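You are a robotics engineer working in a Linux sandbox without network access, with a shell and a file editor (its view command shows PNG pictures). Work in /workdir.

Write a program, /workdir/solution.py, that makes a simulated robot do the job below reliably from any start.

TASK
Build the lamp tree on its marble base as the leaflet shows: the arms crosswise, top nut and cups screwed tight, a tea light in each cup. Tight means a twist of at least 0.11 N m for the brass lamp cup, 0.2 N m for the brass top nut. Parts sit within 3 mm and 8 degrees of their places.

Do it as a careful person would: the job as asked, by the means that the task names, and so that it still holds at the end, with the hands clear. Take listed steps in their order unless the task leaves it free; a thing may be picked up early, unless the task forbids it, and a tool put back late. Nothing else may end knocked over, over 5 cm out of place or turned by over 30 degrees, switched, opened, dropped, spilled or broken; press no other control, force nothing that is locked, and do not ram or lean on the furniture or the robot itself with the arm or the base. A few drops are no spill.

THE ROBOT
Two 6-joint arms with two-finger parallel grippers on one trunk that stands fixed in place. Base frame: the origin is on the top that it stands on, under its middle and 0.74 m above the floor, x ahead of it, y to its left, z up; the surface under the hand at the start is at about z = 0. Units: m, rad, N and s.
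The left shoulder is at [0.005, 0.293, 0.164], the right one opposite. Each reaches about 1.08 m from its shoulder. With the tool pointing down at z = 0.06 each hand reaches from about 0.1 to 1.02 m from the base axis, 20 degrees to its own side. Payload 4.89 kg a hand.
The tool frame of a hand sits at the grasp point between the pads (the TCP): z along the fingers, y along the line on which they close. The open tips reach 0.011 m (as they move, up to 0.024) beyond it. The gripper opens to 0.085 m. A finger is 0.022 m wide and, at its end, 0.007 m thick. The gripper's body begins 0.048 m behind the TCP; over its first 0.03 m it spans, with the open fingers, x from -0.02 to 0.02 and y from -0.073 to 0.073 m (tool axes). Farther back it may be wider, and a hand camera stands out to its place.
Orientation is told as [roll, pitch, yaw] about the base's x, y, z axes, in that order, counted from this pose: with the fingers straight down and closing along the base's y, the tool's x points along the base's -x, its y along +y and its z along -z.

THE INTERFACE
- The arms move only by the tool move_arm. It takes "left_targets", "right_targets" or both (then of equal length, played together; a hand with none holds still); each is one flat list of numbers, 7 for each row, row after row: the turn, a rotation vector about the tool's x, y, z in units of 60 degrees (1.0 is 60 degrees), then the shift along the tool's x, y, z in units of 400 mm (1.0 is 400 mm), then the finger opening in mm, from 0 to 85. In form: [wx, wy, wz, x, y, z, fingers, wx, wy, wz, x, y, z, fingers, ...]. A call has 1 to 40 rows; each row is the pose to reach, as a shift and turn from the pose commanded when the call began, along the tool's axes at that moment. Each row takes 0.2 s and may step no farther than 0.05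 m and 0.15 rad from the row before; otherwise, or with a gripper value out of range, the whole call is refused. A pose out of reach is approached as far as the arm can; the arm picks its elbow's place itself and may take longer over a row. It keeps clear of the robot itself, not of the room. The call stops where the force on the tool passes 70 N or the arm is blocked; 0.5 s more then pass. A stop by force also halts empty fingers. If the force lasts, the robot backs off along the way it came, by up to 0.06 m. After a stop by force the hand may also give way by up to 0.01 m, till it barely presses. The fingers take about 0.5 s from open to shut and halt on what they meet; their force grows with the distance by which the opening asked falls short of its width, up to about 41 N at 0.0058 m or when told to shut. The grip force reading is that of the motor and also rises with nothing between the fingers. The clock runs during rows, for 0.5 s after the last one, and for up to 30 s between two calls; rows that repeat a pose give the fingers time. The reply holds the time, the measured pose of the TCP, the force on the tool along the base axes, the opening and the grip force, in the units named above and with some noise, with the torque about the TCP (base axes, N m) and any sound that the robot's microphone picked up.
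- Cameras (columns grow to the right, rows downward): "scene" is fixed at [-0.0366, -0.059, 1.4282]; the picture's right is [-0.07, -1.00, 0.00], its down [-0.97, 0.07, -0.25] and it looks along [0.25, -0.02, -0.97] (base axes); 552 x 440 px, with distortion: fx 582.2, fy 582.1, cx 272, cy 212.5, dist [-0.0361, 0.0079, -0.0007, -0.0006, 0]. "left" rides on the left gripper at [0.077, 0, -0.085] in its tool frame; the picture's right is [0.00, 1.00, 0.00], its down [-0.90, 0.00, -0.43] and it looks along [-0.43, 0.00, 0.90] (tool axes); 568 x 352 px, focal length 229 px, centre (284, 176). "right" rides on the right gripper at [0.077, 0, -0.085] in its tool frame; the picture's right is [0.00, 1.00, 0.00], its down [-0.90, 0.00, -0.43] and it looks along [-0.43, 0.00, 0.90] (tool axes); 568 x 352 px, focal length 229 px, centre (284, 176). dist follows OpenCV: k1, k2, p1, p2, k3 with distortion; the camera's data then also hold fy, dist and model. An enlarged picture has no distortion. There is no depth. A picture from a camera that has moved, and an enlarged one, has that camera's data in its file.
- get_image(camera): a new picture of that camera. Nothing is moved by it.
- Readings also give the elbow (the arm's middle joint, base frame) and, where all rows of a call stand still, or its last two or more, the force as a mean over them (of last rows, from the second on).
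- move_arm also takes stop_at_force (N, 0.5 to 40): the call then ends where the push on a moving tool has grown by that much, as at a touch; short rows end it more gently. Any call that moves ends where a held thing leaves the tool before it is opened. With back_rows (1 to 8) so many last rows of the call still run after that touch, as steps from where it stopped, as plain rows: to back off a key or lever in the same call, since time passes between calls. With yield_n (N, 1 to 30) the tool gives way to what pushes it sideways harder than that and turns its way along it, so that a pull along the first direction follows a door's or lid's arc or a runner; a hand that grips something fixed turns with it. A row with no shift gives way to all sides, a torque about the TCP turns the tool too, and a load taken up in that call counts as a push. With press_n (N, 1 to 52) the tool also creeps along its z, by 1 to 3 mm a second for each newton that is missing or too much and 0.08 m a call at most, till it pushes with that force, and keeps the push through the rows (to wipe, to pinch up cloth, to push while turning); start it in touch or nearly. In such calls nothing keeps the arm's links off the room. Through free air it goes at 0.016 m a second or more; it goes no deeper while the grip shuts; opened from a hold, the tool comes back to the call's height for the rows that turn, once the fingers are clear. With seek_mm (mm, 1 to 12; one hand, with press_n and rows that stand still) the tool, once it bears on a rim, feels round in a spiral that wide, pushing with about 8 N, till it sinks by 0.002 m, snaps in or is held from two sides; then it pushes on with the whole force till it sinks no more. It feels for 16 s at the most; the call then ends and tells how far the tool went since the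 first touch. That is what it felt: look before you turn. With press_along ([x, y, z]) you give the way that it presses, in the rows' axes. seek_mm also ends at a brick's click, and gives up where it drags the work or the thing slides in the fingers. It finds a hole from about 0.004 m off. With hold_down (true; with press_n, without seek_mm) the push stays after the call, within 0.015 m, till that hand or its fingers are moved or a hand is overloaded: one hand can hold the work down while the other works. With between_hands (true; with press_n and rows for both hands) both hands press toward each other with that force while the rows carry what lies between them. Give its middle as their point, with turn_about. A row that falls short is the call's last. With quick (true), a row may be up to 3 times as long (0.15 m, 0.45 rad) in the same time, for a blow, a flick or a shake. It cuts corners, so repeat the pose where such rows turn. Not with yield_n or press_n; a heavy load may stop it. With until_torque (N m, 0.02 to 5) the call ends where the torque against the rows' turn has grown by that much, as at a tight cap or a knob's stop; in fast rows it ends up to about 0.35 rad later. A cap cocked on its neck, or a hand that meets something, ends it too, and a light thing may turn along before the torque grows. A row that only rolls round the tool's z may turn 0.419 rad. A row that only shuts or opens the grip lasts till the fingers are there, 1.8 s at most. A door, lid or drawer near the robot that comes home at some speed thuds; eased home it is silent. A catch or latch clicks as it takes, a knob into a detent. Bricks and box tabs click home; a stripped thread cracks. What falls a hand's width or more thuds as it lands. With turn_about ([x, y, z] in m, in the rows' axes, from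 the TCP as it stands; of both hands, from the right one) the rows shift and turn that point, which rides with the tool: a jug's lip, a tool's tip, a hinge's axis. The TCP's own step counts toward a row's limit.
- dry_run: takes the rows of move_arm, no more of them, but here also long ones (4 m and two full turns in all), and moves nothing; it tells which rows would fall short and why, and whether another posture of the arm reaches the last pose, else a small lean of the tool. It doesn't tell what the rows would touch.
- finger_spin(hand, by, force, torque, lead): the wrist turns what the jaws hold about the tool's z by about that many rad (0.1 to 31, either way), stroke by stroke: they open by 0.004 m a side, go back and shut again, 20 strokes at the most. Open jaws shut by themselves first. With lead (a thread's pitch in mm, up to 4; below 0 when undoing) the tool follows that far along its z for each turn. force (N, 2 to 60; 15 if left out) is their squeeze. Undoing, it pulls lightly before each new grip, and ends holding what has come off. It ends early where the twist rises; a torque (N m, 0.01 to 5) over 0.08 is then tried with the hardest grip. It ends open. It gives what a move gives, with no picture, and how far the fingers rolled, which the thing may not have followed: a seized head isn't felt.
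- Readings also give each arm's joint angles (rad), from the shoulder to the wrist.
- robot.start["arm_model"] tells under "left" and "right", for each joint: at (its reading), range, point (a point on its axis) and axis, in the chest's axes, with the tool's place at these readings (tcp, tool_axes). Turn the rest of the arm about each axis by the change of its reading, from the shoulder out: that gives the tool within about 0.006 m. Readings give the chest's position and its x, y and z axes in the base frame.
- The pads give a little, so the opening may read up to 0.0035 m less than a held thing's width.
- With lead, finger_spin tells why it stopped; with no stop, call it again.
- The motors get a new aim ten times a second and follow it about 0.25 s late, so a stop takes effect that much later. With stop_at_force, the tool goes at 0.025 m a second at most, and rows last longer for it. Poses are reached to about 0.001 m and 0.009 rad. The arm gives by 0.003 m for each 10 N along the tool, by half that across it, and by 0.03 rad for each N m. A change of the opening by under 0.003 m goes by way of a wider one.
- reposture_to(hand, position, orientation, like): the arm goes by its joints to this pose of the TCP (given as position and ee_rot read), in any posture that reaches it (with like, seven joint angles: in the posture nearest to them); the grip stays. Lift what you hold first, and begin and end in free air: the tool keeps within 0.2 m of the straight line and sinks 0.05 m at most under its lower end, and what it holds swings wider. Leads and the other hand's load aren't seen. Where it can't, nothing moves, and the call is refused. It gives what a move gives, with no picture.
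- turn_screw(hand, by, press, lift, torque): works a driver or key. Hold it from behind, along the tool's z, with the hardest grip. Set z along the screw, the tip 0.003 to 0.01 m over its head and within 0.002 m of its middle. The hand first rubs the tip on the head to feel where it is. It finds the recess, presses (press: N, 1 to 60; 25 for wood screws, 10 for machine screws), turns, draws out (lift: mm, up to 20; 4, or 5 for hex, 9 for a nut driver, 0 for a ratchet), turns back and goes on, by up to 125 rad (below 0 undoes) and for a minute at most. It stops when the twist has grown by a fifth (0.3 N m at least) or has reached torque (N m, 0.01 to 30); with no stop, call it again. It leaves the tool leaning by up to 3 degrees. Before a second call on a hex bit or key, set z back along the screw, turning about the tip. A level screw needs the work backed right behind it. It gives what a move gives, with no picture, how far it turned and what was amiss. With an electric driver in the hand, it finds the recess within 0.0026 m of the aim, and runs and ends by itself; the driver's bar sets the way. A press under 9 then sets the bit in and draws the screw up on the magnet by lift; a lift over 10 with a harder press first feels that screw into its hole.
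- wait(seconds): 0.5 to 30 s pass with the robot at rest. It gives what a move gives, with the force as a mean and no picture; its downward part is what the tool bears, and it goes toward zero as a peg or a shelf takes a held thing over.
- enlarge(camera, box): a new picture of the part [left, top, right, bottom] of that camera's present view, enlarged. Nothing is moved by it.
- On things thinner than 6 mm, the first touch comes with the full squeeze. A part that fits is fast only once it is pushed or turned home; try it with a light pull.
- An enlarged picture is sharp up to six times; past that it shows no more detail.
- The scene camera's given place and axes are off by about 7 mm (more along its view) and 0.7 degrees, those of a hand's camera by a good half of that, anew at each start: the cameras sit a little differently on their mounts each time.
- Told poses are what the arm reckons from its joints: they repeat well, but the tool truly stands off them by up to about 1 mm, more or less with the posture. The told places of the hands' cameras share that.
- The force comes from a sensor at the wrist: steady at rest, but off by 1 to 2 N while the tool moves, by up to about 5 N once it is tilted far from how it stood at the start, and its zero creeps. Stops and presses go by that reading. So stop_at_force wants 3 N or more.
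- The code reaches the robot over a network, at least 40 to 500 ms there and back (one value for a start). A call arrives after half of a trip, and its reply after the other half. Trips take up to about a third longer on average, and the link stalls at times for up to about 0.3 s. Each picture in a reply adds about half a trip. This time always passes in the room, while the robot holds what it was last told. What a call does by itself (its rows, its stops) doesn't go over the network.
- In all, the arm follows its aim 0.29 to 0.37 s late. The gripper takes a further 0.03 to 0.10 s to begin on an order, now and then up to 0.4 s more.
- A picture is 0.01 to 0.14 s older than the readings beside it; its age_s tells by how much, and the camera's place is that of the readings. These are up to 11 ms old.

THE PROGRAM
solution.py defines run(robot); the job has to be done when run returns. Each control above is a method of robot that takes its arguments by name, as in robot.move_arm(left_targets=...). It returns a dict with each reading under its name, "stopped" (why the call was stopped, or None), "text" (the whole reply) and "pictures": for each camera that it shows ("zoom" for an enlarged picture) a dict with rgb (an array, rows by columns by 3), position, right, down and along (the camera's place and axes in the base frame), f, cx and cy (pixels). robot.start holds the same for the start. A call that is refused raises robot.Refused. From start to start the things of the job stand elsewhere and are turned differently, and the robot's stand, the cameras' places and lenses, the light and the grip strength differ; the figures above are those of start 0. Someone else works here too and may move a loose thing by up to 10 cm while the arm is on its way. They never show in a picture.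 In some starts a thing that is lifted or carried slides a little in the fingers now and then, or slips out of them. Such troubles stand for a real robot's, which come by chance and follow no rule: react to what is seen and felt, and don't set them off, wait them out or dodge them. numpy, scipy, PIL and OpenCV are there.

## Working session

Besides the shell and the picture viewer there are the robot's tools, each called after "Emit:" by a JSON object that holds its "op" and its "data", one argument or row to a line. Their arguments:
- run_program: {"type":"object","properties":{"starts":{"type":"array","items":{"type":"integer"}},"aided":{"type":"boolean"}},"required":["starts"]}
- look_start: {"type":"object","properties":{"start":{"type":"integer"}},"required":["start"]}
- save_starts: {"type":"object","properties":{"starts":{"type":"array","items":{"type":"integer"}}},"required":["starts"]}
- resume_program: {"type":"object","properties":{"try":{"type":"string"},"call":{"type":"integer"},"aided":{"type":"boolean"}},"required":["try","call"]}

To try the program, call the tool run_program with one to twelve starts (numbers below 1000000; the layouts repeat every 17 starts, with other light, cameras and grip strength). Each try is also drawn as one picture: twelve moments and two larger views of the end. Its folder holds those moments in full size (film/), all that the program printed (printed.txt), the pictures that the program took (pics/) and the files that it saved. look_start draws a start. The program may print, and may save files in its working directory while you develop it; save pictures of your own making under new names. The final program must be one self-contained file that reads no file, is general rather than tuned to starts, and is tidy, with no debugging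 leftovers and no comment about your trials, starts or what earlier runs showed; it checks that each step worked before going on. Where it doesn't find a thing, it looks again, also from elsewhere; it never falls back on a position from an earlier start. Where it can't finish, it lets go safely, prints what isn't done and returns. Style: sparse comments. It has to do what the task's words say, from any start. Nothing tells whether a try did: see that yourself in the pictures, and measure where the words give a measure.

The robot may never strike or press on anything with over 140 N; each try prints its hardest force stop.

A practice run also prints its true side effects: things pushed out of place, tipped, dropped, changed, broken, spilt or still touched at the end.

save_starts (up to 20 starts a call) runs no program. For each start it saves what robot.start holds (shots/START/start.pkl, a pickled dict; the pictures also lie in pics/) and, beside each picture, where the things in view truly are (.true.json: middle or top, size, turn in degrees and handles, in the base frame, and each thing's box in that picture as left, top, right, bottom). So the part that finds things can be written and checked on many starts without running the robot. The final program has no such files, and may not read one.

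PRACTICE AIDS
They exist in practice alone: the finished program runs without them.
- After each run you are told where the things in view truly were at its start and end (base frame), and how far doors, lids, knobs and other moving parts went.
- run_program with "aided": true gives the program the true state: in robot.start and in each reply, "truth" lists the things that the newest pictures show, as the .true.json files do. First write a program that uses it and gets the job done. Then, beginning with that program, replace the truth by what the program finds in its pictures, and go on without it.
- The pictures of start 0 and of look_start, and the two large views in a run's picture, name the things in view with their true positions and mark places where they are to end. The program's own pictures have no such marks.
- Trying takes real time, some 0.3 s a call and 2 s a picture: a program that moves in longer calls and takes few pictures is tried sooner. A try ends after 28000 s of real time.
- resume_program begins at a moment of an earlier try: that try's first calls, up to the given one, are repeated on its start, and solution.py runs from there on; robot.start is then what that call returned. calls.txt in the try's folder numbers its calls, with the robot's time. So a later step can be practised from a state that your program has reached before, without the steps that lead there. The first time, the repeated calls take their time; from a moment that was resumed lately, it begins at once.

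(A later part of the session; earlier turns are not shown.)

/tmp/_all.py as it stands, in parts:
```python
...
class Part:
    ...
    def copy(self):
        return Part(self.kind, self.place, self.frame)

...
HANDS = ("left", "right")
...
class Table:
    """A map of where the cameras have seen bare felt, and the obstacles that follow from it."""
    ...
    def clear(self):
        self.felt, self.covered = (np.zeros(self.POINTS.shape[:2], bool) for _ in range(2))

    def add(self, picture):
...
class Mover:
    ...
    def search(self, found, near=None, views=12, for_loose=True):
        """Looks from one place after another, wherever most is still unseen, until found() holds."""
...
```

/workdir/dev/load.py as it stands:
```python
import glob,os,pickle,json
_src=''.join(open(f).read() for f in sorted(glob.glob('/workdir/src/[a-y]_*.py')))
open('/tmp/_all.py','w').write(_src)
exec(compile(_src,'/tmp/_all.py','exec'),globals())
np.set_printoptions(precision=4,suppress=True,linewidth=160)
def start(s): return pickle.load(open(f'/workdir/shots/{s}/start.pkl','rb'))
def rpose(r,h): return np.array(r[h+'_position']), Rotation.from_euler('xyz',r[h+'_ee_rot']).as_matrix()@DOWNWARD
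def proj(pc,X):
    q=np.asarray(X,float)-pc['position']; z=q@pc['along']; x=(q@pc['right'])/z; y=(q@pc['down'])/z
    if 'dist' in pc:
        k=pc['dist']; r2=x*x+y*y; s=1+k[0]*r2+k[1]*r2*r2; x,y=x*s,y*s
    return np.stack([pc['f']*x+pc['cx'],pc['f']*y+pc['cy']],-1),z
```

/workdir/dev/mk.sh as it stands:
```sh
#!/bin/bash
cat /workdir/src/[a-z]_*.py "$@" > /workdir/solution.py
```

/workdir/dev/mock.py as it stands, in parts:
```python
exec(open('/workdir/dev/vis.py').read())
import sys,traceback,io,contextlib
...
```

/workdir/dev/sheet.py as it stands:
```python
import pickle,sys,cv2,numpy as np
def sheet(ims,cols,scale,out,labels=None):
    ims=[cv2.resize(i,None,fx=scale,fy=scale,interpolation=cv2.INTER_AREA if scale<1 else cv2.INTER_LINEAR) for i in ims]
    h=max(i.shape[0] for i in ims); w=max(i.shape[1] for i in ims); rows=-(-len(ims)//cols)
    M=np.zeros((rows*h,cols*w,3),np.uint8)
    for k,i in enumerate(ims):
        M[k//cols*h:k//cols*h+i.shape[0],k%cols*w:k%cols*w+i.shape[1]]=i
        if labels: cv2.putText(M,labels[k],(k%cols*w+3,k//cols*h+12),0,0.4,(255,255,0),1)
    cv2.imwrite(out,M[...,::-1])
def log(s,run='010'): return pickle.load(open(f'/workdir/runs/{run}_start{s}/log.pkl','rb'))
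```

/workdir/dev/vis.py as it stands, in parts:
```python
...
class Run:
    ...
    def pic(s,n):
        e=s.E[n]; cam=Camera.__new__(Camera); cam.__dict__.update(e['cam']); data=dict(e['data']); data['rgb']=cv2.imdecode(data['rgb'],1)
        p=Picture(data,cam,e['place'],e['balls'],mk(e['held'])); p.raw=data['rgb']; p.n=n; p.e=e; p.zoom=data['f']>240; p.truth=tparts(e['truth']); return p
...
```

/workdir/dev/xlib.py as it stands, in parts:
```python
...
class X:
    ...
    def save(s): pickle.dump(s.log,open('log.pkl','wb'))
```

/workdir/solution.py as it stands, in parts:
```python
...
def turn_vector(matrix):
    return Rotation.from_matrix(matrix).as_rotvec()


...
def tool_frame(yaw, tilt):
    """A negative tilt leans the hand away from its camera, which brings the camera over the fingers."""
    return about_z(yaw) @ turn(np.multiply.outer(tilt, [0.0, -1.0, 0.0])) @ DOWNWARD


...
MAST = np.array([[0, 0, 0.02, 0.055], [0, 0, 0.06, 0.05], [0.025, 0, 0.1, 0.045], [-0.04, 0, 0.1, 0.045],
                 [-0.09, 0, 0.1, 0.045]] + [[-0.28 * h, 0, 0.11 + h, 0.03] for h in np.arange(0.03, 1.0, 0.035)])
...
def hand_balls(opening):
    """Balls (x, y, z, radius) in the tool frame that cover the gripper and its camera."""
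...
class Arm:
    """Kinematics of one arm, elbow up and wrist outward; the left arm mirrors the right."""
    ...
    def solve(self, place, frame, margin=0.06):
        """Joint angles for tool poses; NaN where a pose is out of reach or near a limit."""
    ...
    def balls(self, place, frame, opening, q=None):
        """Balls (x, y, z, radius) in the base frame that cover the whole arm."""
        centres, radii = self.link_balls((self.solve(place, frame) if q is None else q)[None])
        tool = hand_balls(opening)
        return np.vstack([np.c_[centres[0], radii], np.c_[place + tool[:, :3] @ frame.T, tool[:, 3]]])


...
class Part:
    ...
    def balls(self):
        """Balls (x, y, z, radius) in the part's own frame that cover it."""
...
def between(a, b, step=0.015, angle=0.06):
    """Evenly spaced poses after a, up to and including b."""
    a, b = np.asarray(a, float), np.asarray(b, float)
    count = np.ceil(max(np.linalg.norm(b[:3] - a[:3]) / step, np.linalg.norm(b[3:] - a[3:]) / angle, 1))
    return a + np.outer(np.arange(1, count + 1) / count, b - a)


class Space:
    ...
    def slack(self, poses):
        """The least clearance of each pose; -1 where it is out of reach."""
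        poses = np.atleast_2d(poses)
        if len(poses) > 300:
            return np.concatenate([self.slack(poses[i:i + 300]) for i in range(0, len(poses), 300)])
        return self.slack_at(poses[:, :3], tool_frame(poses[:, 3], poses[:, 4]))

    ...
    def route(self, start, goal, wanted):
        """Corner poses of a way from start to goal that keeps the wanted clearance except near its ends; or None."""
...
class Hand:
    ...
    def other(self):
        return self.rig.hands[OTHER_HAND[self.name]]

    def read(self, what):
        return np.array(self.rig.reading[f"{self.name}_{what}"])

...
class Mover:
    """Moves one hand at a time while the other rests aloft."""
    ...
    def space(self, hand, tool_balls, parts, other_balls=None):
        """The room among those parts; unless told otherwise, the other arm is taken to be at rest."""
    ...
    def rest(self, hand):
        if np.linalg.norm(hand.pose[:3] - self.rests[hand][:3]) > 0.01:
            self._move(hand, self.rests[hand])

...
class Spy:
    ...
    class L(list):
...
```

View /tmp/a.png

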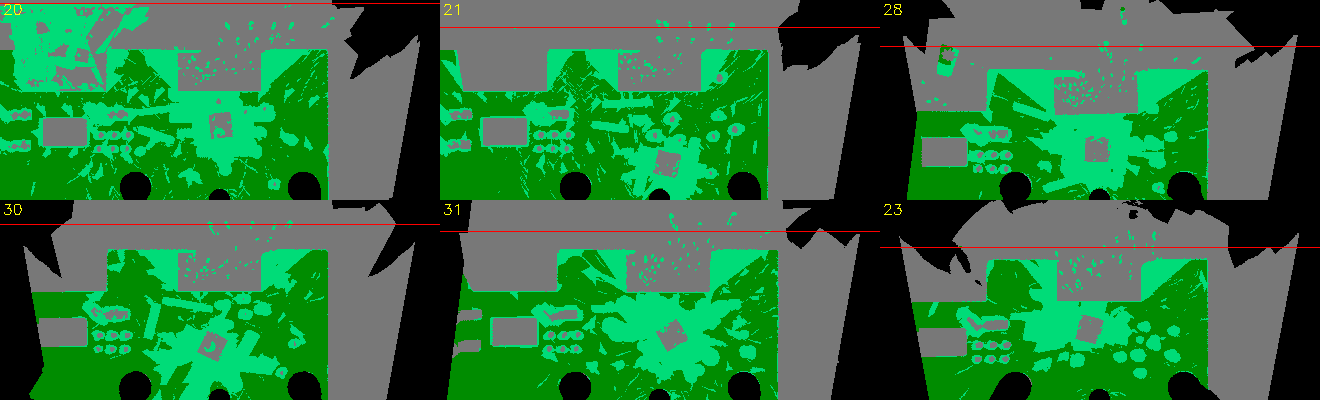

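```bash
cd /workdir && for n in 20 25; do f=runs/023_start$n/trace.txt; echo == $n; sed -n '1,/install red/p' $f | grep -v "fit base" | awk '/ fit /{a=$0;next} /match/{print substr(a,1,150), $NF;next} {print substr($0,1,100)}' | sed 's/moved \[[^]]*\]//' | tail -32; done; grep -n "cup" runs/023_start20/trace.txt | grep "0\.4[89]" | head -20 | cut -c1-200
```

```text
== 20
[  12.4 c12 p5] calibrate left
[  12.4 c12 p5] search  [ 0.3704 -0.0063 -0.    ]
[  30.3 c22 p8] calibrate right
[  30.3 c22 p8] search  [ 0.3708 -0.0114  0.    ]
[  59.3 c39 p13]   fit long armx1 pics[13] sup 0.62 at [0.4465 0.2775 0.0002]  err [-2.5  1.5 -0.2] tilt 0/0.0 dyaw 0.3 0.2s 0.78
[  59.3 c40 p14]   fit green beadx1 pics[14] sup 0.72 at [ 0.1364  0.148  -0.0008]  err [-2.6  1.  -1.3] tilt 0/0.0 0.1s 0.76
[  59.3 c41 p15]   fit top nutx1 pics[15] sup 0.85 at [0.31   0.1074 0.0006]  err [-2.   0.4  0.6] tilt 0/0.0 0.2s 0.86
[  59.3 c42 p16]   fit cupx1 pics[16] sup 0.75 at [ 0.2409 -0.1688  0.0005]  err [-0.1  0.2 -0. ] tilt 0/0.0 0.1s 0.85
[  59.3 c43 p17]   fit cupx1 pics[17] sup 0.78 at [ 0.3024 -0.336   0.0005]  err [ 0.4  1.  -0. ] tilt 0/0.0 0.2s 0.86
[  59.3 c44 p18]   fit cupx1 pics[18] sup 0.82 at [ 0.3359 -0.139   0.0002]  err [-1.1  1.  -0.3] tilt 0/0.0 0.1s 0.88
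[  59.3 c45 p19]   fit tea lightx1 pics[19] sup 0.52 at [ 0.0878 -0.2658  0.0016]  err [0.8 0.2 1.6] tilt 0/0.0 0.1s 0.70
[  59.3 c46 p20]   fit tea lightx1 pics[20] sup 0.46 at [ 0.208  -0.0291  0.0007]  err [-2.  -0.1  0.7] tilt 0/0.0 0.1s 0.67
[  59.3 c47 p21]   fit tea lightx1 pics[21] sup 0.51 at [ 0.4323 -0.127   0.0026]  err [-1.7  1.   2.6] tilt 0/0.0 0.1s 0.70
[  59.3 c48 p22]   fit tea lightx1 pics[22] sup 0.51 at [ 0.4478 -0.2181  0.0018]  err [-1.2  0.9  1.7] tilt 0/0.0 0.1s 0.70
[  68.3 c54 p24]   fit red beadx1 pics[24] sup 0.87 at [0.2438 0.3891 0.0003]  err [-0.2  0.1  0.3] tilt 0/0.0 0.1s 0.80
[  68.3 c55 p25]   fit red beadx1 pics[25] sup 0.25 at [ 0.3261  0.5838 -0.0001]  err [ 82.1 194.8  -0.1] tilt 0/0.0 0.2s 0.28
[  68.3 c56 p26]   fit red beadx1 pics[26] sup 0.26 at [ 0.3262  0.5175 -0.    ]  err [ 82.2 128.5  -0. ] tilt 0/0.0 0.1s 0.30
[  68.3 c57 p27]   fit short armx1 pics[27] sup 0.95 at [0.3227 0.3124 0.0001]  err [-0.3  0.4 -0.4] tilt 0/0.0 dyaw 0.3 0.1s 0.96
[  68.3 c57 p27] search 
[  76.0 c62 p29]   fit cupx1 pics[29] sup 0.86 at [ 0.4868  0.0051 -0.0001]  err [-0.2  1.1 -0.6] tilt 0/0.0 0.2s 0.89
[  76.0 c62 p29] install red bead@[ 0.3699 -0.0119  0.032 ]
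== 25
[  15.6 c11 p3] calibrate right
[  15.6 c11 p3] search  [ 0.282  -0.0203 -0.    ]
[  34.4 c20 p6] calibrate left
[  34.4 c20 p6] search  [ 0.2812 -0.0186  0.    ]
[  68.7 c37 p11]   fit red beadx1 pics[11] sup 0.83 at [0.1421 0.1339 0.0001]  err [ 2.1 -0.1  0.1] tilt 0/0.0 0.1s 0.85
[  68.7 c38 p12]   fit long armx1 pics[12] sup 0.70 at [ 0.4108  0.1599 -0.0005]  err [ 1.8  1.9 -0.9] tilt 0/0.0 dyaw 0.0 0.1s 0.83
[  68.7 c39 p13]   fit short armx1 pics[13] sup 0.92 at [ 0.3208  0.2238 -0.0009]  err [ 0.8  0.8 -1.3] tilt 0/0.0 dyaw 0.2 0.1s 0.94
[  68.7 c40 p14]   fit top nutx1 pics[14] sup 0.88 at [ 0.2123  0.3615 -0.0003]  err [ 0.3  0.5 -0.3] tilt 0/0.0 0.1s 0.84
[  68.7 c41 p15]   fit cupx1 pics[15] sup 0.86 at [ 0.1231  0.0311 -0.001 ]  err [ 2.1  0.1 -1.5] tilt 0/0.0 0.1s 0.89
[  68.7 c42 p16]   fit cupx1 pics[16] sup 0.84 at [ 0.3633 -0.274  -0.001 ]  err [ 3.3  1.  -1.5] tilt 0/0.0 0.1s 0.88
[  68.7 c43 p17]   fit cupx1 pics[17] sup 0.85 at [ 0.4    -0.1949 -0.0007]  err [ 3.   2.1 -1.2] tilt 0/0.0 0.1s 0.88
[  68.7 c44 p18]   fit tea lightx1 pics[18] sup 0.56 at [ 0.1365 -0.1994  0.0012]  err [4.5 2.6 1.2] tilt 0/0.0 0.1s 0.70
[  68.7 c45 p19]   fit tea lightx1 pics[19] sup 0.52 at [ 0.4227 -0.0455  0.0009]  err [2.7 2.5 0.9] tilt 0/0.0 0.1s 0.70
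[  82.2 c51 p21]   fit green beadx1 pics[21] sup 0.82 at [ 0.0615  0.2221 -0.0007]  err [-1.5  0.1 -1.2] tilt 0/0.0 0.2s 0.68
[  82.2 c52 p22]   fit cupx1 pics[22] sup 0.85 at [ 0.354  -0.382   0.0005]  err [1. 1. 0.] tilt 0/0.0 0.2s 0.87
[  82.2 c53 p23]   fit tea lightx1 pics[23] sup 0.51 at [ 0.2342 -0.3622  0.0023]  err [1.2 0.8 2.2] tilt 0/0.0 0.1s 0.70
[  82.2 c54 p24]   fit tea lightx1 pics[24] sup 0.51 at [ 0.5252 -0.3463  0.0026]  err [0.2 1.7 2.6] tilt 0/0.0 0.2s 0.70
[  82.2 c54 p24] search 
[  82.2 c54 p24] install red bead@[ 0.2814 -0.0188  0.032 ]
51:[  76.0 c62 p29]   fit cupx1 pics[29] sup 0.86 at [ 0.4868  0.0051 -0.0001] moved [ 1.4 -0.9 -0.1] err [-0.2  1.1 -0.6] tilt 0/0.0 0.2s
401:[1201.2 c782 p89] bring_nearer ['cup@[0.4868 0.0051 0.    ]'] ['left', 'right']
404:[1201.2 c782 p89] pick left cup@[0.4868 0.0051 0.    ] hold-0.6
405:[1217.6 c792 p91]   fit cupx1 pics[91] sup 0.89 at [0.4869 0.0046 0.0005] moved [ 0.  -0.5  0.5] err [-0.1  0.6  0. ] tilt 0/0.0 0.1s
407:[1217.6 c792 p91]   fit cupx1 pics[91] sup 0.89 at [0.4869 0.0046 0.    ] moved [0.1 0.  0. ] err [-0.1  0.6 -0.5] tilt 0/0.0 0.1s
409:[1217.6 c792 p91]   forget cup [0.4869 0.0046 0.    ] err [-0.1  0.6 -0.5] tilt 0/0.0
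442:[1321.9 c857 p112]    T after brass lamp cup [0.487, 0.004, 0.012] tilt 0 yaw 17.0
472:[1422.4 c919 p132]    T after brass lamp cup [0.487, 0.004, 0.012] tilt 0 yaw 17.0
508:[1519.7 c981 p155]    T after brass lamp cup [0.487, 0.004, 0.012] tilt 0 yaw 17.0
521:[1596.8 c1029 p171]   fit cupx1 pics[171] sup 0.48 at [0.4233 1.0117 0.0001] moved [5.9 4.6 0.1] err [ -63.7 1007.7   -0.4] tilt 0/0.0 0.1s
533:[1617.3 c1043 p178] TROUBLE no cup was found ['step', 'mount', 'fetch'] [('left', array([ 0.3298,  0.48  ,  0.5505, -0.002 ,  0.002 ]), 0.0851), ('right', array([ 0.3307, -0.1795,  0.381 , -1.6996
546:[1618.7 c1045 p179]    T after brass lamp cup [0.487, 0.004, 0.012] tilt 0 yaw 17.0
584:[1716.2 c1108 p203]    T after brass lamp cup [0.487, 0.004, 0.012] tilt 0 yaw 17.0
609:[1817.2 c1173 p226] TROUBLE no cup was found ['step', 'mount', 'fetch'] [('left', array([0.3296, 0.4805, 0.5499, 0.002 , 0.004 ]), 0.0851), ('right', array([ 0.3302, -0.1803,  0.3797, -1.6962, -0.
622:[1817.2 c1174 p227]    T after brass lamp cup [0.487, 0.004, 0.012] tilt 0 yaw 17.0
633:[1894.2 c1221 p242]   fit cupx1 pics[242] sup 0.49 at [0.4233 1.0115 0.0002] moved [5.1 4.3 0.2] err [ -63.7 1007.5   -0.3] tilt 0/0.0 0.1s
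```

```bash
cd /workdir && sed -n 399,416p runs/023_start20/trace.txt | cut -c1-200; echo; grep -n "green bead" runs/023_start25/trace.txt | grep -v "T after" | head -30 | cut -c1-200; echo; sed -n 262,280p runs/023_start30/trace.txt | cut -c1-200;  sed -n 436,452p runs/023_start30/trace.txt | cut -c1-200; sed -n 454,507p runs/023_start30/trace.txt | grep -v "T after [^b]" | cut -c1-220
```

```text
[1201.2 c782 p89] search  [ 0.3376 -0.1392  0.    ]
[1201.2 c782 p89] search  [ 0.3702 -0.0113  0.    ]
[1201.2 c782 p89] bring_nearer ['cup@[0.4868 0.0051 0.    ]'] ['left', 'right']
[1201.2 c782 p89] free_spot left hold-0.6 ['left', 'right']
[1201.2 c782 p89]   -> free_spot [array([ 0.345, -0.175,  0.   ]), np.float64(-0.524)]
[1201.2 c782 p89] pick left cup@[0.4868 0.0051 0.    ] hold-0.6
[1217.6 c792 p91]   fit cupx1 pics[91] sup 0.89 at [0.4869 0.0046 0.0005] moved [ 0.  -0.5  0.5] err [-0.1  0.6  0. ] tilt 0/0.0 0.1s
[1217.6 c792 p91]     match cup 0.00
[1217.6 c792 p91]   fit cupx1 pics[91] sup 0.89 at [0.4869 0.0046 0.    ] moved [0.1 0.  0. ] err [-0.1  0.6 -0.5] tilt 0/0.0 0.1s
[1217.6 c792 p91]     match cup 0.00
[1217.6 c792 p91]   forget cup [0.4869 0.0046 0.    ] err [-0.1  0.6 -0.5] tilt 0/0.0
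[1217.6 c792 p91]   -> pick False
[1217.6 c792 p91]   -> bring_nearer True
[1217.6 c792 p91] search  [0.4869 0.0046 0.    ]
[1253.7 c811 p96]   fit cupx1 pics[96] sup 0.17 at [0.2547 0.5958 0.    ] moved [-6.6 -4.8  0. ] err [-15.3 610.8 -87.5] tilt 0/0.0 0.1s
[1253.7 c811 p96]     match cup 0.20
[1253.7 c812 p97]   fit cupx1 pics[97] sup 0.36 at [ 0.4207  0.5206 -0.    ] moved [-1.2 -7.1 -0. ] err [-66.3 516.6  -0.5] tilt 0/0.0 0.1s
[1253.7 c812 p97]     match cup 0.11

38:[  82.2 c51 p21]   fit green beadx1 pics[21] sup 0.82 at [ 0.0615  0.2221 -0.0007] moved [-1.1  2.  -0.7] err [-1.5  0.1 -1.2] tilt 0/0.0 0.2s
39:[  82.2 c51 p21]     match green bead 0.68
51:[  93.7 c59 p25]   forget green bead [0.0615 0.2221 0.    ] err [-1.5  0.1 -0.5] tilt 0/0.0
127:[ 248.1 c151 p38] install green bead@[ 0.2809 -0.0186  0.087 ]
129:[ 355.0 c204 p50] TROUBLE no green bead was found ['step', 'mount', 'fetch'] [('left', array([ 0.4394,  0.4195,  0.3804,  1.698 , -0.304 ]), 0.0851), ('right', array([ 0.3301, -0.42  ,  0.5497,  0
145:[ 459.9 c257 p63] TROUBLE no green bead was found ['step', 'mount', 'fetch'] [('left', array([0.3293, 0.4796, 0.5501, 0.002 , 0.002 ]), 0.0851), ('right', array([ 0.4395, -0.3604,  0.3799,  1.7014
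161:[ 558.2 c309 p76]   fit green beadx1 pics[76] sup 0.84 at [ 0.0635  0.2213 -0.001 ] moved [-3.5  1.7 -1. ] err [ 0.5 -0.7 -1.5] tilt 0/0.0 0.2s
162:[ 558.2 c309 p76]     match green bead 0.68
164:[ 558.2 c309 p76] pick left green bead@[0.0635 0.2213 0.    ] hold-0.69
165:[ 575.1 c318 p78]   fit green beadx1 pics[78] sup 0.86 at [0.0634 0.2227 0.0022] moved [-0.1  1.4  2.2] err [0.4 0.7 1.7] tilt 0/0.0 0.1s
166:[ 575.1 c318 p78]     match green bead 0.54
167:[ 575.1 c318 p78]   fit green beadx1 pics[78] sup 0.95 at [ 0.0634  0.2227 -0.    ] moved [-0. -0. -0.] err [ 0.4  0.7 -0.5] tilt 0/0.0 0.1s
168:[ 575.1 c318 p78]     match green bead 0.58
169:[ 588.8 c326 p78]   forget green bead [ 0.0634  0.2227 -0.    ] err [ 0.4  0.7 -0.5] tilt 0/0.0
171:[ 592.3 c328 p78] put left green bead@[ 0.2809 -0.0186  0.087 ]
172:[ 592.3 c328 p78] aim left green bead@[ 0.2809 -0.0186  0.087 ]
179:[ 610.0 c341 p82]   fit green beadx1 pics[82] sup 0.96 at [ 0.2814 -0.0184  0.1976] moved [0.1 0.4 1.1] err [0.5 0.5 1.1] tilt 0/0.2 0.1s
180:[ 610.0 c341 p82]   fit green beadx1 pics[82] sup 0.96 at [ 0.2814 -0.0184  0.1976] moved [0.1 0.4 1.1] err [0.5 0.5 1.1] tilt 0/0.2 0.1s
181:[ 610.0 c341 p82]   fit green beadx1 pics[82] sup 0.96 at [ 0.2814 -0.0184  0.1977] moved [0.1 0.4 1.1] err [0.5 0.5 1.2] tilt 0/0.2 0.1s
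182:[ 610.0 c341 p82]   fit green beadx1 pics[82] sup 0.97 at [ 0.2815 -0.0184  0.1977] moved [0.2 0.5 1.2] err [0.5 0.5 1.2] tilt 0/0.3 0.1s
195:[ 636.1 c353 p82] seated left green bead@[ 0.2815 -0.0189  0.087 ]
196:[ 637.4 c355 p83]   fit green beadx1 pics[83] sup 0.93 at [ 0.2817 -0.0184  0.0872] moved [0.2 0.5 0.2] err [ 0.7  0.6 -0.3] tilt 0/0.0 0.1s
197:[ 637.4 c355 p83]   -> seated green bead@[ 0.2817 -0.0184  0.0872]
198:[ 637.4 c355 p83]   -> install green bead@[ 0.2817 -0.0184  0.087 ]

[ 553.4 c363 p69]   stroke 4.71 went 2.63 grip 9.5 F [-0.7  0.  -0.1] T -0.04 True
[ 622.2 c434 p69]   tighten top nut False grip 22.7 F [-0.1 -0.2  0. ] [0.17, 0.15, 0.1, 0.06, 0.16, 0.18, 0.22, 0.17, 0.14, 0.13, 0.04, 0.18, 0.23, 0.16, 0.16, 0.12, 0.07, 0.16, 0.24, 0.17, 0.15, 0.1
[ 649.1 c460 p69]   tighten top nut True grip 23.0 F [0.1 0.1 0.2] [0.06, 0.19, 0.24, 0.21, 0.16, 0.12, 0.06, 0.18, 0.24, 0.18, 0.16, 0.1, 0.14, 0.22, 0.22, 0.18, 0.11, 0.06, 0.11, 0.27]
[ 651.8 c462 p69] seated right top nut@[0.269  0.0319 0.157 ]
[ 652.9 c464 p70]   fit top nutx1 pics[70] sup 0.97 at [0.2689 0.032  0.1574] moved [-0.1  0.1 -3.4] err [-0.1  0.   0.4] tilt 0/0.0 0.2s
[ 652.9 c464 p70]   -> seated top nut@[0.2689 0.032  0.1574]
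[ 652.9 c464 p70]   -> fasten None
[ 652.9 c464 p70]   -> install top nut@[0.269  0.0317 0.157 ]
[ 652.9 c464 p70] install cup@[ 0.2251 -0.0579  0.087 ]
[ 652.9 c464 p70] search  None
[ 652.9 c464 p70] search  [ 0.269   0.0319 -0.    ]
[ 652.9 c464 p70] pick right cup@[ 0.4667 -0.0085  0.    ] hold0.0
[ 663.3 c473 p72]   fit cupx1 pics[72] sup 0.86 at [ 0.4671 -0.0079 -0.0001] moved [ 0.4  0.6 -0.1] err [ 0.1  0.1 -0.6] tilt 0/0.0 0.1s
[ 663.3 c473 p72]     match cup 0.89
[ 663.3 c473 p72]   fit cupx1 pics[72] sup 0.87 at [ 0.4671 -0.0079 -0.    ] moved [-0. -0. -0.] err [ 0.1  0.1 -0.5] tilt 0/0.0 0.1s
[ 663.3 c473 p72]     match cup 0.90
[ 672.8 c479 p72]   forget cup [ 0.4671 -0.0079 -0.    ] err [ 0.1  0.1 -0.5] tilt 0/0.0
[ 674.1 c480 p72] TROUBLE the fingers missed the cup ['step', 'mount', 'fetch', 'g', 'pick'] [('left', array([ 0.3309,  0.4795,  0.5507, -0.    , -0.004 ]), 0.0852), ('right', array([ 0.4665, -0.0083,
[ 685.5 c483 p73]    T after marble lamp base [0.269, 0.032, 0.084] tilt 0 yaw -116.0
[1212.0 c829 p98] install cup@[0.2101 0.0661 0.157 ]
[1212.0 c829 p98] search  [ 0.5737 -0.2955 -0.    ]
[1212.0 c829 p98] search  [0.2685 0.0317 0.    ]
[1212.0 c829 p98] bring_nearer ['cup@[ 0.3719 -0.0303  0.    ]'] ['left', 'right']
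[1212.0 c829 p98] free_spot left hold0.6 ['left', 'right']
[1212.0 c829 p98]   -> free_spot [array([0.37 , 0.375, 0.   ]), np.float64(1.047)]
[1212.0 c829 p98] pick left cup@[ 0.3719 -0.0303  0.    ] hold0.6
[1232.0 c841 p100]   fit cupx1 pics[100] sup 0.83 at [ 0.3716 -0.0304 -0.    ] moved [-0.3 -0.1 -0. ] err [-0.4  0.6 -0.5] tilt 0/0.0 0.1s
[1232.0 c841 p100]     match cup 0.89
[1232.0 c841 p100]   fit cupx1 pics[100] sup 0.83 at [ 0.3716 -0.0304  0.    ] moved [-0.  0.  0.] err [-0.4  0.6 -0.5] tilt 0/0.0 0.1s
[1232.0 c841 p100]     match cup 0.89
[1246.2 c852 p100]   forget cup [ 0.3716 -0.0304  0.    ] err [-0.4  0.6 -0.5] tilt 0/0.0
[1249.5 c854 p100]   -> pick True
[1249.5 c854 p100] set_down left ['left', 'right']
[1249.5 c854 p100] free_spot left hold0.6 ['left', 'right']
[1249.5 c854 p100]   -> free_spot [array([ 0.42 , -0.025,  0.   ]), np.float64(2.225)]
[1249.5 c855 p100]    mv left 22 {} [0.4675, -0.0192, 0.1741] [-0.004, -0.696, -2.384] F [0.8, -1.8, 2.9] T [0.36, -0.14, -0.12] w 0.0 17.6 | stopped in row 12 (left hand): the held thing left the too
[1259.5 c859 p101]    T after brass lamp cup [0.318, 0.119, 0.099] tilt 0 yaw 48.0
[1259.5 c859 p101]    T after brass lamp cup [0.386, 0.021, 0.012] tilt 180 yaw -145.0
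[1259.5 c859 p101]    T after brass lamp cup [0.22, -0.055, 0.099] tilt 0 yaw 0.0
[1259.5 c859 p101]    T after brass lamp cup [0.328, -0.002, 0.168] tilt 0 yaw -155.0
[1259.5 c859 p101]    T after brass top nut [0.269, 0.032, 0.18] tilt 0 yaw 155.0
[1259.5 c859 p101] search  [ 0.4631 -0.0228  0.    ]
[1264.1 c863 p103]   fit cupx1 pics[103] sup 0.30 at [0.3865 0.0187 0.0004] moved [-0.1 -1.7  0.4] err [ 0.5 -2.3 -0.1] tilt 180/0.0 0.2s
[1264.1 c863 p103]     match cup 0.52
[1288.1 c877 p107]   fit cupx1 pics[107] sup 0.20 at [ 0.2564  0.4564 -0.    ] moved [-5.6 -6.8 -0. ] err [-61.6 337.4 -87.5] tilt 0/0.0 0.1s
[1288.1 c877 p107]     match cup 0.22
[1297.3 c882 p109]   fit cupx1 pics[109] sup 0.41 at [0.3881 0.012  0.0011] moved [-2.4  6.5  1.1] err [ 2.1 -9.   0.6] tilt 180/0.0 0.1s
[1297.3 c882 p109]     match cup 0.60
[1297.3 c882 p109] search  [0.2685 0.0317 0.    ]
[1297.3 c882 p109] bring_nearer ['cup@[0.3881 0.012  0.    ]'] ['left', 'right']
[1297.3 c882 p109] free_spot left hold0.3 ['left', 'right']
[1297.3 c882 p109]   -> free_spot [array([0.32 , 0.375, 0.   ]), np.float64(1.44)]
[1297.3 c882 p109] pick left cup@[0.3881 0.012  0.    ] hold0.3
[1317.6 c893 p111]   fit cupx1 pics[111] sup 0.51 at [ 0.3925  0.0186 -0.0011] moved [ 4.4  6.6 -1.1] err [ 6.5 -2.4 -1.6] tilt 180/0.0 0.1s
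[1317.6 c893 p111]     match cup 0.61
[1317.6 c893 p111]   fit cupx1 pics[111] sup 0.48 at [ 0.3931  0.0183 -0.    ] moved [-0.1 -0.1 -0. ] err [ 7.1 -2.7 -0.5] tilt 180/0.0 0.1s
[1317.6 c893 p111]     match cup 0.58
[1320.0 c896 p112]   fit cupx1 pics[112] sup 0.50 at [ 0.3931  0.019  -0.0012] moved [ 0.1  0.7 -1.2] err [ 7.1 -2.  -1.7] tilt 180/0.0 0.1s
[1320.0 c896 p112]     match cup 0.61
[1320.0 c896 p112]   fit cupx1 pics[112] sup 0.49 at [ 0.3938  0.0188 -0.    ] moved [-0.1 -0.  -0. ] err [ 7.8 -2.2 -0.5] tilt 180/0.0 0.1s
[1320.0 c896 p112]     match cup 0.60
[1325.5 c898 p112]   forget cup [ 0.3938  0.0188 -0.    ] err [ 7.8 -2.2 -0.5] tilt 180/0.0
[1328.5 c900 p112]   -> pick True
[1328.5 c900 p112] set_down left ['left', 'right']
[1328.5 c900 p112] free_spot left hold0.3 ['left', 'right']
[1328.5 c900 p112]   -> free_spot [array([0.42 , 0.025, 0.   ]), np.float64(2.88)]
[1331.8 c903 p113] free_spot left hold0.3 ['left', 'right']
[1331.8 c903 p113]   -> free_spot [array([0.42 , 0.025, 0.   ]), np.float64(2.88)]
[1334.3 c904 p113] inspect left
[1335.4 c906 p114]   fit cupx1 pics[114] sup 0.40 at [0.4204 0.0247 0.0588] moved [ 0.4 -0.4 -1.2] err [ 8.3 -2.3 -1.7] tilt 180/0.3 0.2s
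[1335.4 c906 p114]   fit cupx1 pics[114] sup 0.48 at [0.417  0.0261 0.0566] moved [-3.   0.9 -3.4] err [ 5.4 -1.1 -3.9] tilt 180/2.4 0.1s
[1335.4 c906 p114]   fit cupx1 pics[114] sup 0.61 at [0.4127 0.0271 0.0492] moved [ -7.2   1.9 -10.9] err [  0.3   0.1 -11.4] tilt 180/1.8 0.1s
[1335.4 c906 p114]   fit cupx1 pics[114] sup 0.47 at [0.416  0.0276 0.0558] moved [-4.   2.5 -4.2] err [ 4.6 -0.5 -4.8] tilt 180/6.1 0.1s
[1335.4 c906 p114]   -> inspect True
[1341.7 c910 p114] lower left 0.0 0.0
[1341.7 c911 p114]    mv left 19 {'stop_at_force': 4} [0.4272, 0.0235, 0.0357] [0.007, -0.33, 2.878] F [-1.1, 0.2, 0.0] T [-0.02, -0.23, 0.03] w 0.0456 22.8 | None | 
[1346.2 c912 p114]    wt [0.4272, 0.0235, 0.0358] [0.007, -0.33, 2.878] F [-1.0, 0.0, 0.1] T [0.01, -0.21, 0.03] w 0.0456 22.8
[1347.3 c913 p114]    mv left 3 {'stop_at_force': np.int64(4)} [0.4271, 0.0229, 0.0325] [0.007, -0.33, 2.878] F [-0.8, 0.3, 0.0] T [-0.04, -0.18, 0.03] w 0.0456 23.2 | None | 
[1348.7 c914 p114]    wt [0.4271, 0.0229, 0.0326] [0.007, -0.33, 2.878] F [-0.7, 0.2, 0.5] T [-0.04, -0.18, 0.04] w 0.0456 23.2
[1349.8 c915 p114]    mv left 3 {'stop_at_force': np.int64(4)} [0.427, 0.0231, 0.0294] [0.007, -0.33, 2.878] F [-1.0, 0.2, 0.3] T [-0.03, -0.24, 0.06] w 0.0456 22.9 | None | 
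[1351.1 c916 p114]    wt [0.4271, 0.0231, 0.0295] [0.007, -0.33, 2.878] F [-1.4, 0.5, 0.6] T [-0.06, -0.3, 0.06] w 0.0456 22.5
```

```bash
cd /workdir && sed -n 688,701p runs/023_start28/trace.txt | cut -c1-400; tail -32 runs/023_start28/trace.txt | grep -v "T after" | cut -c1-400 | head -12;  sed -n 608,630p runs/023_start26/trace.txt | grep -v "T after [^t]" | cut -c1-200; ls dev; grep -l dry_run dev/*
```

```text
[2260.3 c1151 p141] search  [ 0.3122 -0.3431  0.    ]
[2260.3 c1151 p141] search  [0.2495 0.0135 0.    ]
[2260.3 c1151 p141] bring_nearer ['tea light@[ 0.0694 -0.2834  0.    ]'] ['left']
[2260.3 c1151 p141] free_spot right hold-0.9 ['left']
[2260.3 c1151 p141]   -> free_spot [array([0.32 , 0.175, 0.   ]), np.float64(-0.785)]
[2260.3 c1151 p141] pick right tea light@[ 0.0694 -0.2834  0.    ] hold-0.9
[2284.0 c1163 p141]   -> pick False
[2284.0 c1163 p141]   -> bring_nearer True
[2284.0 c1163 p141] search  [ 0.3122 -0.3431  0.    ]
[2284.0 c1163 p141] search  [0.2495 0.0135 0.    ]
[2284.0 c1163 p141] bring_nearer ['tea light@[ 0.0694 -0.2834  0.    ]'] ['left']
[2284.0 c1163 p141]   -> bring_nearer False
[2284.0 c1163 p141] TROUBLE no hand can get at the tea light ['step', 'mount', 'fetch'] [('left', array([ 0.3303,  0.4796,  0.5502,  0.005 , -0.004 ]), 0.0473), ('right', array([ 0.0877, -0.2695,  0.1203,  0.6455, -0.873 ]), 0.054)]
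[2290.0 c1167 p142]    T after marble lamp base [0.25, 0.013, 0.084] tilt 0 yaw -93.0
  File "solution.py", line 1922, in withdraw
    self.rest(hand)
    ~~~~~~~~~^^^^^^
  File "solution.py", line 1339, in rest
    self._move(hand, self.rests[hand])
    ~~~~~~~~~~^^^^^^^^^^^^^^^^^^^^^^^^
  File "solution.py", line 1334, in _move
    hand.go(corner, corner[3] - last[3])
    ~~~~~~~^^^^^^^^^^^^^^^^^^^^^^^^^^^^^
  File "solution.py", line 891, in go
    raise NoWay(f"the {self.name} arm did not get to its place")
<run_path>.NoWay: the right arm did not get to its place
[1536.8 c1073 p132]   -> inspect True
[1542.0 c1077 p132] lower left 0.1 0.01
[1542.0 c1078 p132]    mv left 18 {'stop_at_force': 4} [0.1217, -0.0003, 0.1376] [-0.005, 0.016, 1.832] F [0.4, -0.9, 0.2] T [0.18, 0.05, -0.01] w 0.0371 28.4 | stopped in row 18 (left hand): the forc
[1546.3 c1079 p132]    wt [0.1217, -0.0003, 0.1376] [-0.005, 0.016, 1.832] F [0.0, -1.0, 0.0] T [0.19, -0.01, -0.01] w 0.0371 28.8
[1547.4 c1079 p132]   -> lower -0.001
[1549.9 c1081 p132]   -> put True
[1549.9 c1081 p132] seated left tea light@[0.1214 0.0009 0.1   ]
[1551.0 c1083 p133]   fit tea lightx1 pics[133] sup 0.46 at [ 0.1219 -0.0011  0.1011] moved [ 0.5 -2.   1.1] err [-0.1 -1.1  1. ] tilt 0/0.0 0.1s
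[1551.0 c1083 p133]   -> seated None
[1551.0 c1083 p133] TROUBLE the tea light is not in its place ['step', 'mount'] [('left', array([ 0.1212,  0.0001,  0.1858,  1.8321, -0.016 ]), 0.0472), ('right', array([ 0.3301, -0.3203,  0.5499,  0.
[1557.3 c1087 p134]    T after tea light [0.377, -0.307, 0.009] tilt 0 yaw 173.0
[1557.3 c1087 p134]    T after tea light [0.318, -0.037, 0.109] tilt 0 yaw -174.0
[1557.3 c1087 p134]    T after tea light [0.161, -0.242, 0.009] tilt 0 yaw 8.0
[1557.3 c1087 p134]    T after tea light [0.122, 0.0, 0.109] tilt 0 yaw 72.0
dbg.py
e1.py
e2.py
e3.py
e4.py
e5.py
e6.py
e7.py
e8.py
ed.py
feas.py
ins.py
load.py
mk.sh
mock.py
mock2.py
mockall.sh
r1.py
r2.py
r3.py
shape.py
sheet.py
t1.py
t10.py
t11.py
t2.py
t3.py
t4.py
t5.py
t6.py
t7.py
t8.py
t9.py
tt.py
vis.py
xh.py
xlib.py
```

```bash
cd /workdir && cat > dev/e9.py <<'E'


import pickle
def run(robot):
    m=Mover(robot); R,L=m.rig.hands['right'],m.rig.hands['left']
    m.rest(L); m.rest(R); rg=np.random.default_rng(0); out=[]
    def gaps(hand,pose,w=0.085):
        F=tool_frame(*pose[3:]); q=hand.arm.solve(pose[:3],F)
        if np.isnan(q[0]): return None
        b=hand.arm.balls(pose[:3],F,w); o=hand.other.balls()
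        g=lambda A,B:(np.linalg.norm(A[:,None,:3]-B[:,:3],axis=2)-A[:,None,3]-B[:,3])
        return dict(q=q,own=min(g(b[29:],b[:17]).min(),g(b[35:],b[:29]).min()),mast=g(b[4:],MAST).min(),other=g(b[4:],o).min(),floor=(b[4:,2]-b[4:,3]).min())
    for kind,N in (('own',260),('mast',130),('other',130)):
        n=0
        while n<N:
            pose=np.r_[rg.uniform([-0.0,-0.5,0.02],[0.4,0.5,0.3]),rg.uniform(-3.14,3.14),rg.choice([0,0,-.3,.3,-.6,.6,-.9,.9])]
            g=gaps(R,pose)
            if g is None or g['floor']<0 or not -0.01<g[kind]<0.06 or any(g[k]<0.07 for k in ('own','mast','other') if k!=kind and not (k=='own' and g[k]>0.03)): continue
            sp=m.space(R,hand_balls(0.085),[],L.balls()); sp.bounds=(-9,9,9)
            up=np.r_[pose[:2]+[0.12,0],0.42,pose[3],0]
            if sp.slack(up)[0]<0.03: continue
            st=R.pose; way=sp.route(st,up,0.03)
            if not way or len(way)>2: continue
            P=[]; last=st
            for c in way+[np.r_[pose[:3],way[-1][3],pose[4]]]:
                P+=list(between(last,c,0.1,0.5)); last=c
            if len(P)>40: continue
            place,frame=R.tool
            rows=[[*turn_vector(frame.T@tool_frame(*p[3:]))/(np.pi/3),*frame.T@(p[:3]-place)/0.4,85] for p in P]
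            try: r=robot.dry_run(right_targets=np.ravel(rows).tolist())
            except robot.Refused as e: print('refused',e); continue
            out.append((kind,pose,g,len(P),r['text'],np.array(P),L.balls())); n+=1
    pickle.dump(out,open('guard.pkl','wb')); print(len(out),list(r.keys()))
E
dev/mk.sh dev/e9.py; sed -i 's/^def run(robot):\n    builder/X/' solution.py; python - <<'E'
exec(open('/workdir/dev/load.py').read())
s=start(28); R=Arm('right',s)
for z in (0.134,0.12,0.09,0.06,0.03):
    p=np.array([0.0877,-0.2695,z]); F=tool_frame(0.6455,-0.873); b=R.balls(p,F,0.054)
    g=lambda A,B:(np.linalg.norm(A[:,None,:3]-B[:,:3],axis=2)-A[:,None,3]-B[:,3])
    a=g(b[29:],b[:17]); print(R.solve(p,F),a.min(),np.unravel_index(a.argmin(),a.shape),len(b),len(hand_balls(0.05)))
E
```

```text
[ 0.5413 -0.2639  2.3947  1.2605  1.6506 -0.0671] 0.013902466777934622 (np.int64(31), np.int64(6)) 63 28
[ 0.5413 -0.2367  2.4192  1.3121  1.6506 -0.0671] 0.020144984663411303 (np.int64(31), np.int64(6)) 63 28
[ 0.5413 -0.1685  2.4677  1.4288  1.6506 -0.0671] 0.038235519303962226 (np.int64(31), np.int64(6)) 63 28
[ 0.5413 -0.0859  2.5101  1.5539  1.6506 -0.0671] 0.03529144936799797 (np.int64(10), np.int64(6)) 63 28
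[ 0.5413  0.0117  2.5454  1.6868  1.6506 -0.0671] 0.033499897702999853 (np.int64(10), np.int64(6)) 63 28
```

Emit:
{"op": "run_program", "data": {
  "starts": [28],
  "aided": true
}}

```text
start 28: the program ran to its end; ended at 295 s after 523 calls; force stops 0; side effects: none; picture: runs/024_start28/film.png
truly, at the start (base frame, m): marble lamp base middle [0.249, 0.012, 0.084], turned -93.0 degrees; red bead middle [0.337, 0.182, 0.02], turned -78.0 degrees; long lamp arm middle [0.091, 0.157, 0.012], turned -73.0 degrees; tea light middle [0.312, -0.343, 0.009], turned 11.0 degrees; tea light middle [0.153, -0.1, 0.009], turned -87.0 degrees; green bead middle [0.101, -0.042, 0.028], turned -83.0 degrees; short lamp arm middle [0.434, 0.338, 0.012], turned -108.0 degrees; tea light middle [0.443, -0.253, 0.009], turned 145.0 degrees; brass lamp cup middle [0.276, -0.249, 0.012], turned -53.0 degrees; brass lamp cup middle [0.192, -0.277, 0.012], turned 1.0 degrees; brass lamp cup middle [0.364, 0.049, 0.012], turned -69.0 degrees; brass lamp cup middle [0.28, -0.159, 0.012], turned 144.0 degrees; brass top nut middle [0.177, 0.265, 0.023], turned 99.0 degrees; lamp tree leaflet middle [0.519, 0.019, 0.133], turned -88.0 degrees
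truly, at the end (base frame, m): marble lamp base middle [0.249, 0.012, 0.084], turned -93.0 degrees; red bead middle [0.337, 0.182, 0.02], turned -78.0 degrees; long lamp arm middle [0.091, 0.157, 0.012], turned -73.0 degrees; tea light middle [0.312, -0.343, 0.009], turned 11.0 degrees; tea light middle [0.153, -0.1, 0.009], turned -87.0 degrees; green bead middle [0.101, -0.042, 0.028], turned -83.0 degrees; short lamp arm middle [0.434, 0.338, 0.012], turned -108.0 degrees; tea light middle [0.443, -0.253, 0.009], turned 145.0 degrees; brass lamp cup middle [0.276, -0.249, 0.012], turned -53.0 degrees; brass lamp cup middle [0.192, -0.277, 0.012], turned 1.0 degrees; brass lamp cup middle [0.364, 0.049, 0.012], turned -69.0 degrees; brass lamp cup middle [0.28, -0.159, 0.012], turned 144.0 degrees; brass top nut middle [0.177, 0.265, 0.023], turned 99.0 degrees
520 ['stopped', 'text', 'every row is in reach', 'truth', 'pictures']
```

```bash
cd /workdir && cat > /tmp/t.py <<'E'
exec(open('/workdir/dev/load.py').read())
import re,collections
O=pickle.load(open('runs/024_start28/guard.pkl','rb'))
print(O[0][4][:600])
bad=[o for o in O if 'every row is in reach' not in o[4]]
print(len(bad))
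for o in bad[:3]: print(o[3],o[4][:700])
print(collections.Counter(re.sub(r'[-\d.]+','#',o[4])[:200] for o in O).most_common(6))
E
python /tmp/t.py
```

```text
every row is in reach
79
11 right hand would fall short: row 7, 8, 9, 10, 11 (row 7: joint 6 at its end (1 is at the shoulder); short by 0.009 m and 0.82 rad; another posture of the arm reaches the last pose)
5 right hand would fall short: row 5 (row 5: the arm would meet the robot's body; short by 0.006 m and 0.017 rad; no clear posture reaches the last pose from here; it does with the tool turned by [-0.157, 0.017, 0.209] rad about the base axes)
9 right hand would fall short: row 9 (row 9: the arm would meet the robot's body; short by 0.029 m and 0.052 rad; no clear posture reaches the last pose from here; it does with the tool turned by [-0.209, -0.157, 0.0] rad about the base axes)
[('every row is in reach', 441), ("right hand would fall short: row # (row #: the arm would meet the robot's body; short by # m and # rad; no clear posture reaches the last pose from here; it does with the tool turned by [#, #, #] rad ", 16), ('right hand would fall short: row #, #, #, # (row #: joint # at its end (# is at the shoulder); short by # m and # rad; another posture of the arm reaches the last pose)', 15), ('right hand would fall short: row #, #, #, #, # (row #: joint # at its end (# is at the shoulder); short by # m and # rad; another posture of the arm reaches the last pose)', 12), ('right hand would fall short: row #, # (row #: the arm would meet the other arm; short by # m and # rad; another posture of the arm reaches the last pose)', 9), ('right hand would fall short: row # (row #: the arm would meet the other arm; short by # m and # rad; no clear posture reaches the last pose from here; it does with the tool turned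 by [#, #, #] rad abo', 7)]
```

```bash
cd /workdir && cat > /tmp/t.py <<'E'
exec(open('/workdir/dev/load.py').read())
import re,collections
O=pickle.load(open('runs/024_start28/guard.pkl','rb')); R=Arm('right',start(28))
g=lambda A,B:(np.linalg.norm(A[:,None,:3]-B[:,:3],axis=2)-A[:,None,3]-B[:,3])
def gaps(p,o):
    F=tool_frame(*p[3:]); q=R.solve(p[:3],F,margin=-1); b=R.balls(p[:3],F,0.085,q)
    own=np.full((63,63),9.); own[29:,:17]=g(b[29:],b[:17]); own[35:,:29]=g(b[35:],b[:29])
    r={}
    for k,a in (('own',own),('mast',g(b,MAST)),('other',g(b,o))): r[k]=(round(a.min(),3),*map(int,np.unravel_index(a.argmin(),a.shape)))
    return r
ok={k:[] for k in ('own','mast','other')}
for kind,pose,G,n,text,P,o in O:
    if text.startswith('every'): ok[kind].append(gaps(P[-1],o)[kind]); continue
    m=re.search(r'\(row (\d+): ([^;(]*)',text); 
    if 'joint' in m[2]: continue
    r=gaps(P[int(m[1])-1],o); k=min(r,key=lambda k:r[k][0])
    print(m[2][-12:],k,r[k],re.search(r'short by ([\d.]+)',text)[1],end=' | ')
print()
for k in ok: print(k,len(ok[k]),sorted(ok[k])[:25])
E
python /tmp/t.py | sed 's/np.float64//g'
```

```text
robot's body own ((0.014), 46, 6) 0.006 | robot's body own ((0.021), 57, 6) 0.029 | robot's body own ((0.005), 49, 6) 0.021 | robot's body own ((-0.009), 49, 6) 0.047 | robot's body own ((0.002), 39, 6) 0.064 | robot's body own ((0.009), 46, 5) 0.015 | robot's body own ((0.009), 49, 6) 0.031 | robot's body own ((0.006), 56, 6) 0.05 | he other arm other ((0.036), 32, 49) 0.057 | robot's body own ((-0.004), 46, 6) 0.028 | robot's body own ((0.004), 56, 4) 0.012 | robot's body own ((-0.002), 60, 6) 0.019 | robot's body own ((0.0), 45, 6) 0.022 | he other arm other ((0.005), 30, 49) 0.075 | robot's body own ((0.009), 46, 4) 0.004 | robot's body own ((-0.009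), 60, 4) 0.043 | robot's body own ((0.008), 60, 5) 0.004 | robot's body own ((-0.01), 60, 6) 0.039 | robot's body own ((-0.001), 43, 5) 0.082 | he other arm other ((-0.006), 56, 6) 0.033 | he other arm other ((0.02), 56, 8) 0.014 | he other arm other ((-0.0), 32, 46) 0.01 | he other arm other ((-0.009), 61, 7) 0.067 | he other arm other ((-0.013), 32, 42) 0.004 | he other arm other ((0.002), 56, 6) 0.026 | he other arm other ((-0.005), 32, 11) 0.019 | he other arm other ((0.005), 56, 8) 0.026 | he other arm other ((-0.002), 32, 46) 0.031 | he other arm other ((0.001), 32, 46) 0.051 | he other arm other ((0.011), 49, 6) 0.044 | he other arm other ((0.003), 32, 49) 0.061 | he other arm other ((-0.023), 32, 46) 0.032 | he other arm other ((-0.008), 32, 46) 0.018 | he other arm other ((-0.027), 32, 46) 0.052 | he other arm other ((0.023), 60, 6) 0.011 | he other arm other ((-0.005), 32, 49) 0.084 | he other arm other ((-0.013), 32, 46) 0.04 | he other arm other ((0.035), 32, 49) 0.096 | 
own 227 [((-0.001), 39, 26), ((0.001), 39, 26), ((0.002), 39, 26), ((0.005), 39, 26), ((0.015), 39, 26), ((0.015), 39, 26), ((0.016), 39, 26), ((0.016), 49, 4), ((0.017), 45, 5), ((0.017), 45, 5), ((0.017), 60, 6), ((0.018), 39, 26), ((0.018), 45, 6), ((0.018), 49, 6), ((0.019), 39, 6), ((0.019), 39, 26), ((0.019), 57, 6), ((0.02), 29, 7), ((0.02), 39, 26), ((0.02), 46, 7), ((0.021), 49, 7), ((0.023), 39, 26), ((0.023), 42, 6), ((0.023), 60, 7), ((0.024), 29, 7)]
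mast 118 [((-0.007), 39, 1), ((-0.005), 14, 13), ((-0.005), 56, 2), ((-0.002), 16, 12), ((-0.0), 39, 10), ((0.001), 60, 2), ((0.002), 56, 10), ((0.003), 14, 14), ((0.003), 53, 2), ((0.004), 56, 6), ((0.006), 37, 2), ((0.006), 49, 2), ((0.006), 49, 6), ((0.006), 56, 2), ((0.007), 54, 8), ((0.008), 32, 6), ((0.008), 39, 2), ((0.008), 39, 7), ((0.009), 56, 2), ((0.011), 42, 10), ((0.011), 57, 2), ((0.014), 56, 2), ((0.015), 32, 8), ((0.015), 32, 8), ((0.015), 56, 2)]
other 96 [((-0.006), 29, 46), ((0.002), 56, 6), ((0.002), 56, 9), ((0.006), 29, 46), ((0.006), 39, 10), ((0.009), 60, 8), ((0.01), 34, 6), ((0.012), 32, 45), ((0.013), 34, 10), ((0.014), 32, 46), ((0.014), 39, 10), ((0.014), 56, 6), ((0.015), 32, 11), ((0.016), 39, 9), ((0.017), 39, 10), ((0.017), 56, 8), ((0.018), 32, 49), ((0.018), 53, 6), ((0.019), 53, 9), ((0.019), 56, 6), ((0.02), 60, 6), ((0.021), 56, 6), ((0.025), 45, 8), ((0.026), 34, 10), ((0.027), 53, 6)]
```

```bash
cd /workdir && cat > /tmp/t.py <<'E'
exec(open('/workdir/dev/vis.py').read())
from PIL import Image
ims=[]
for n in (20,21,28,30,31,25):
    r=Run(f'023_start{n}'); s=start(n); arms=[Arm(h,s) for h in HANDS]; T=Table(arms); F=0;C=0
    for k,e in r.E.items():
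        if e['data']['f']<240 and k>10:
            T.clear(); T.add(r.pic(k)); F=F+T.felt.astype(int); C=C+T.covered.astype(int)
    pickle.dump((F,C),open(f'/tmp/votes{n}.pkl','wb'))
    sh=F/np.maximum(F+C,1); im=cv2.applyColorMap((sh*255).astype(np.uint8),cv2.COLORMAP_VIRIDIS)[...,::-1].copy(); im[F+C==0]=0; im[(F==0)&(C>0)]=100
    im=im[::-1,::-1].copy(); cv2.putText(im,str(n),(2,14),0,0.5,(255,255,0)); ims.append(im)
Image.fromarray(np.vstack([np.hstack(ims[:3]),np.hstack(ims[3:])])).save('/tmp/a.png')
E
python /tmp/t.py 2>&1 | tail -50
```

```text
(no output)
```

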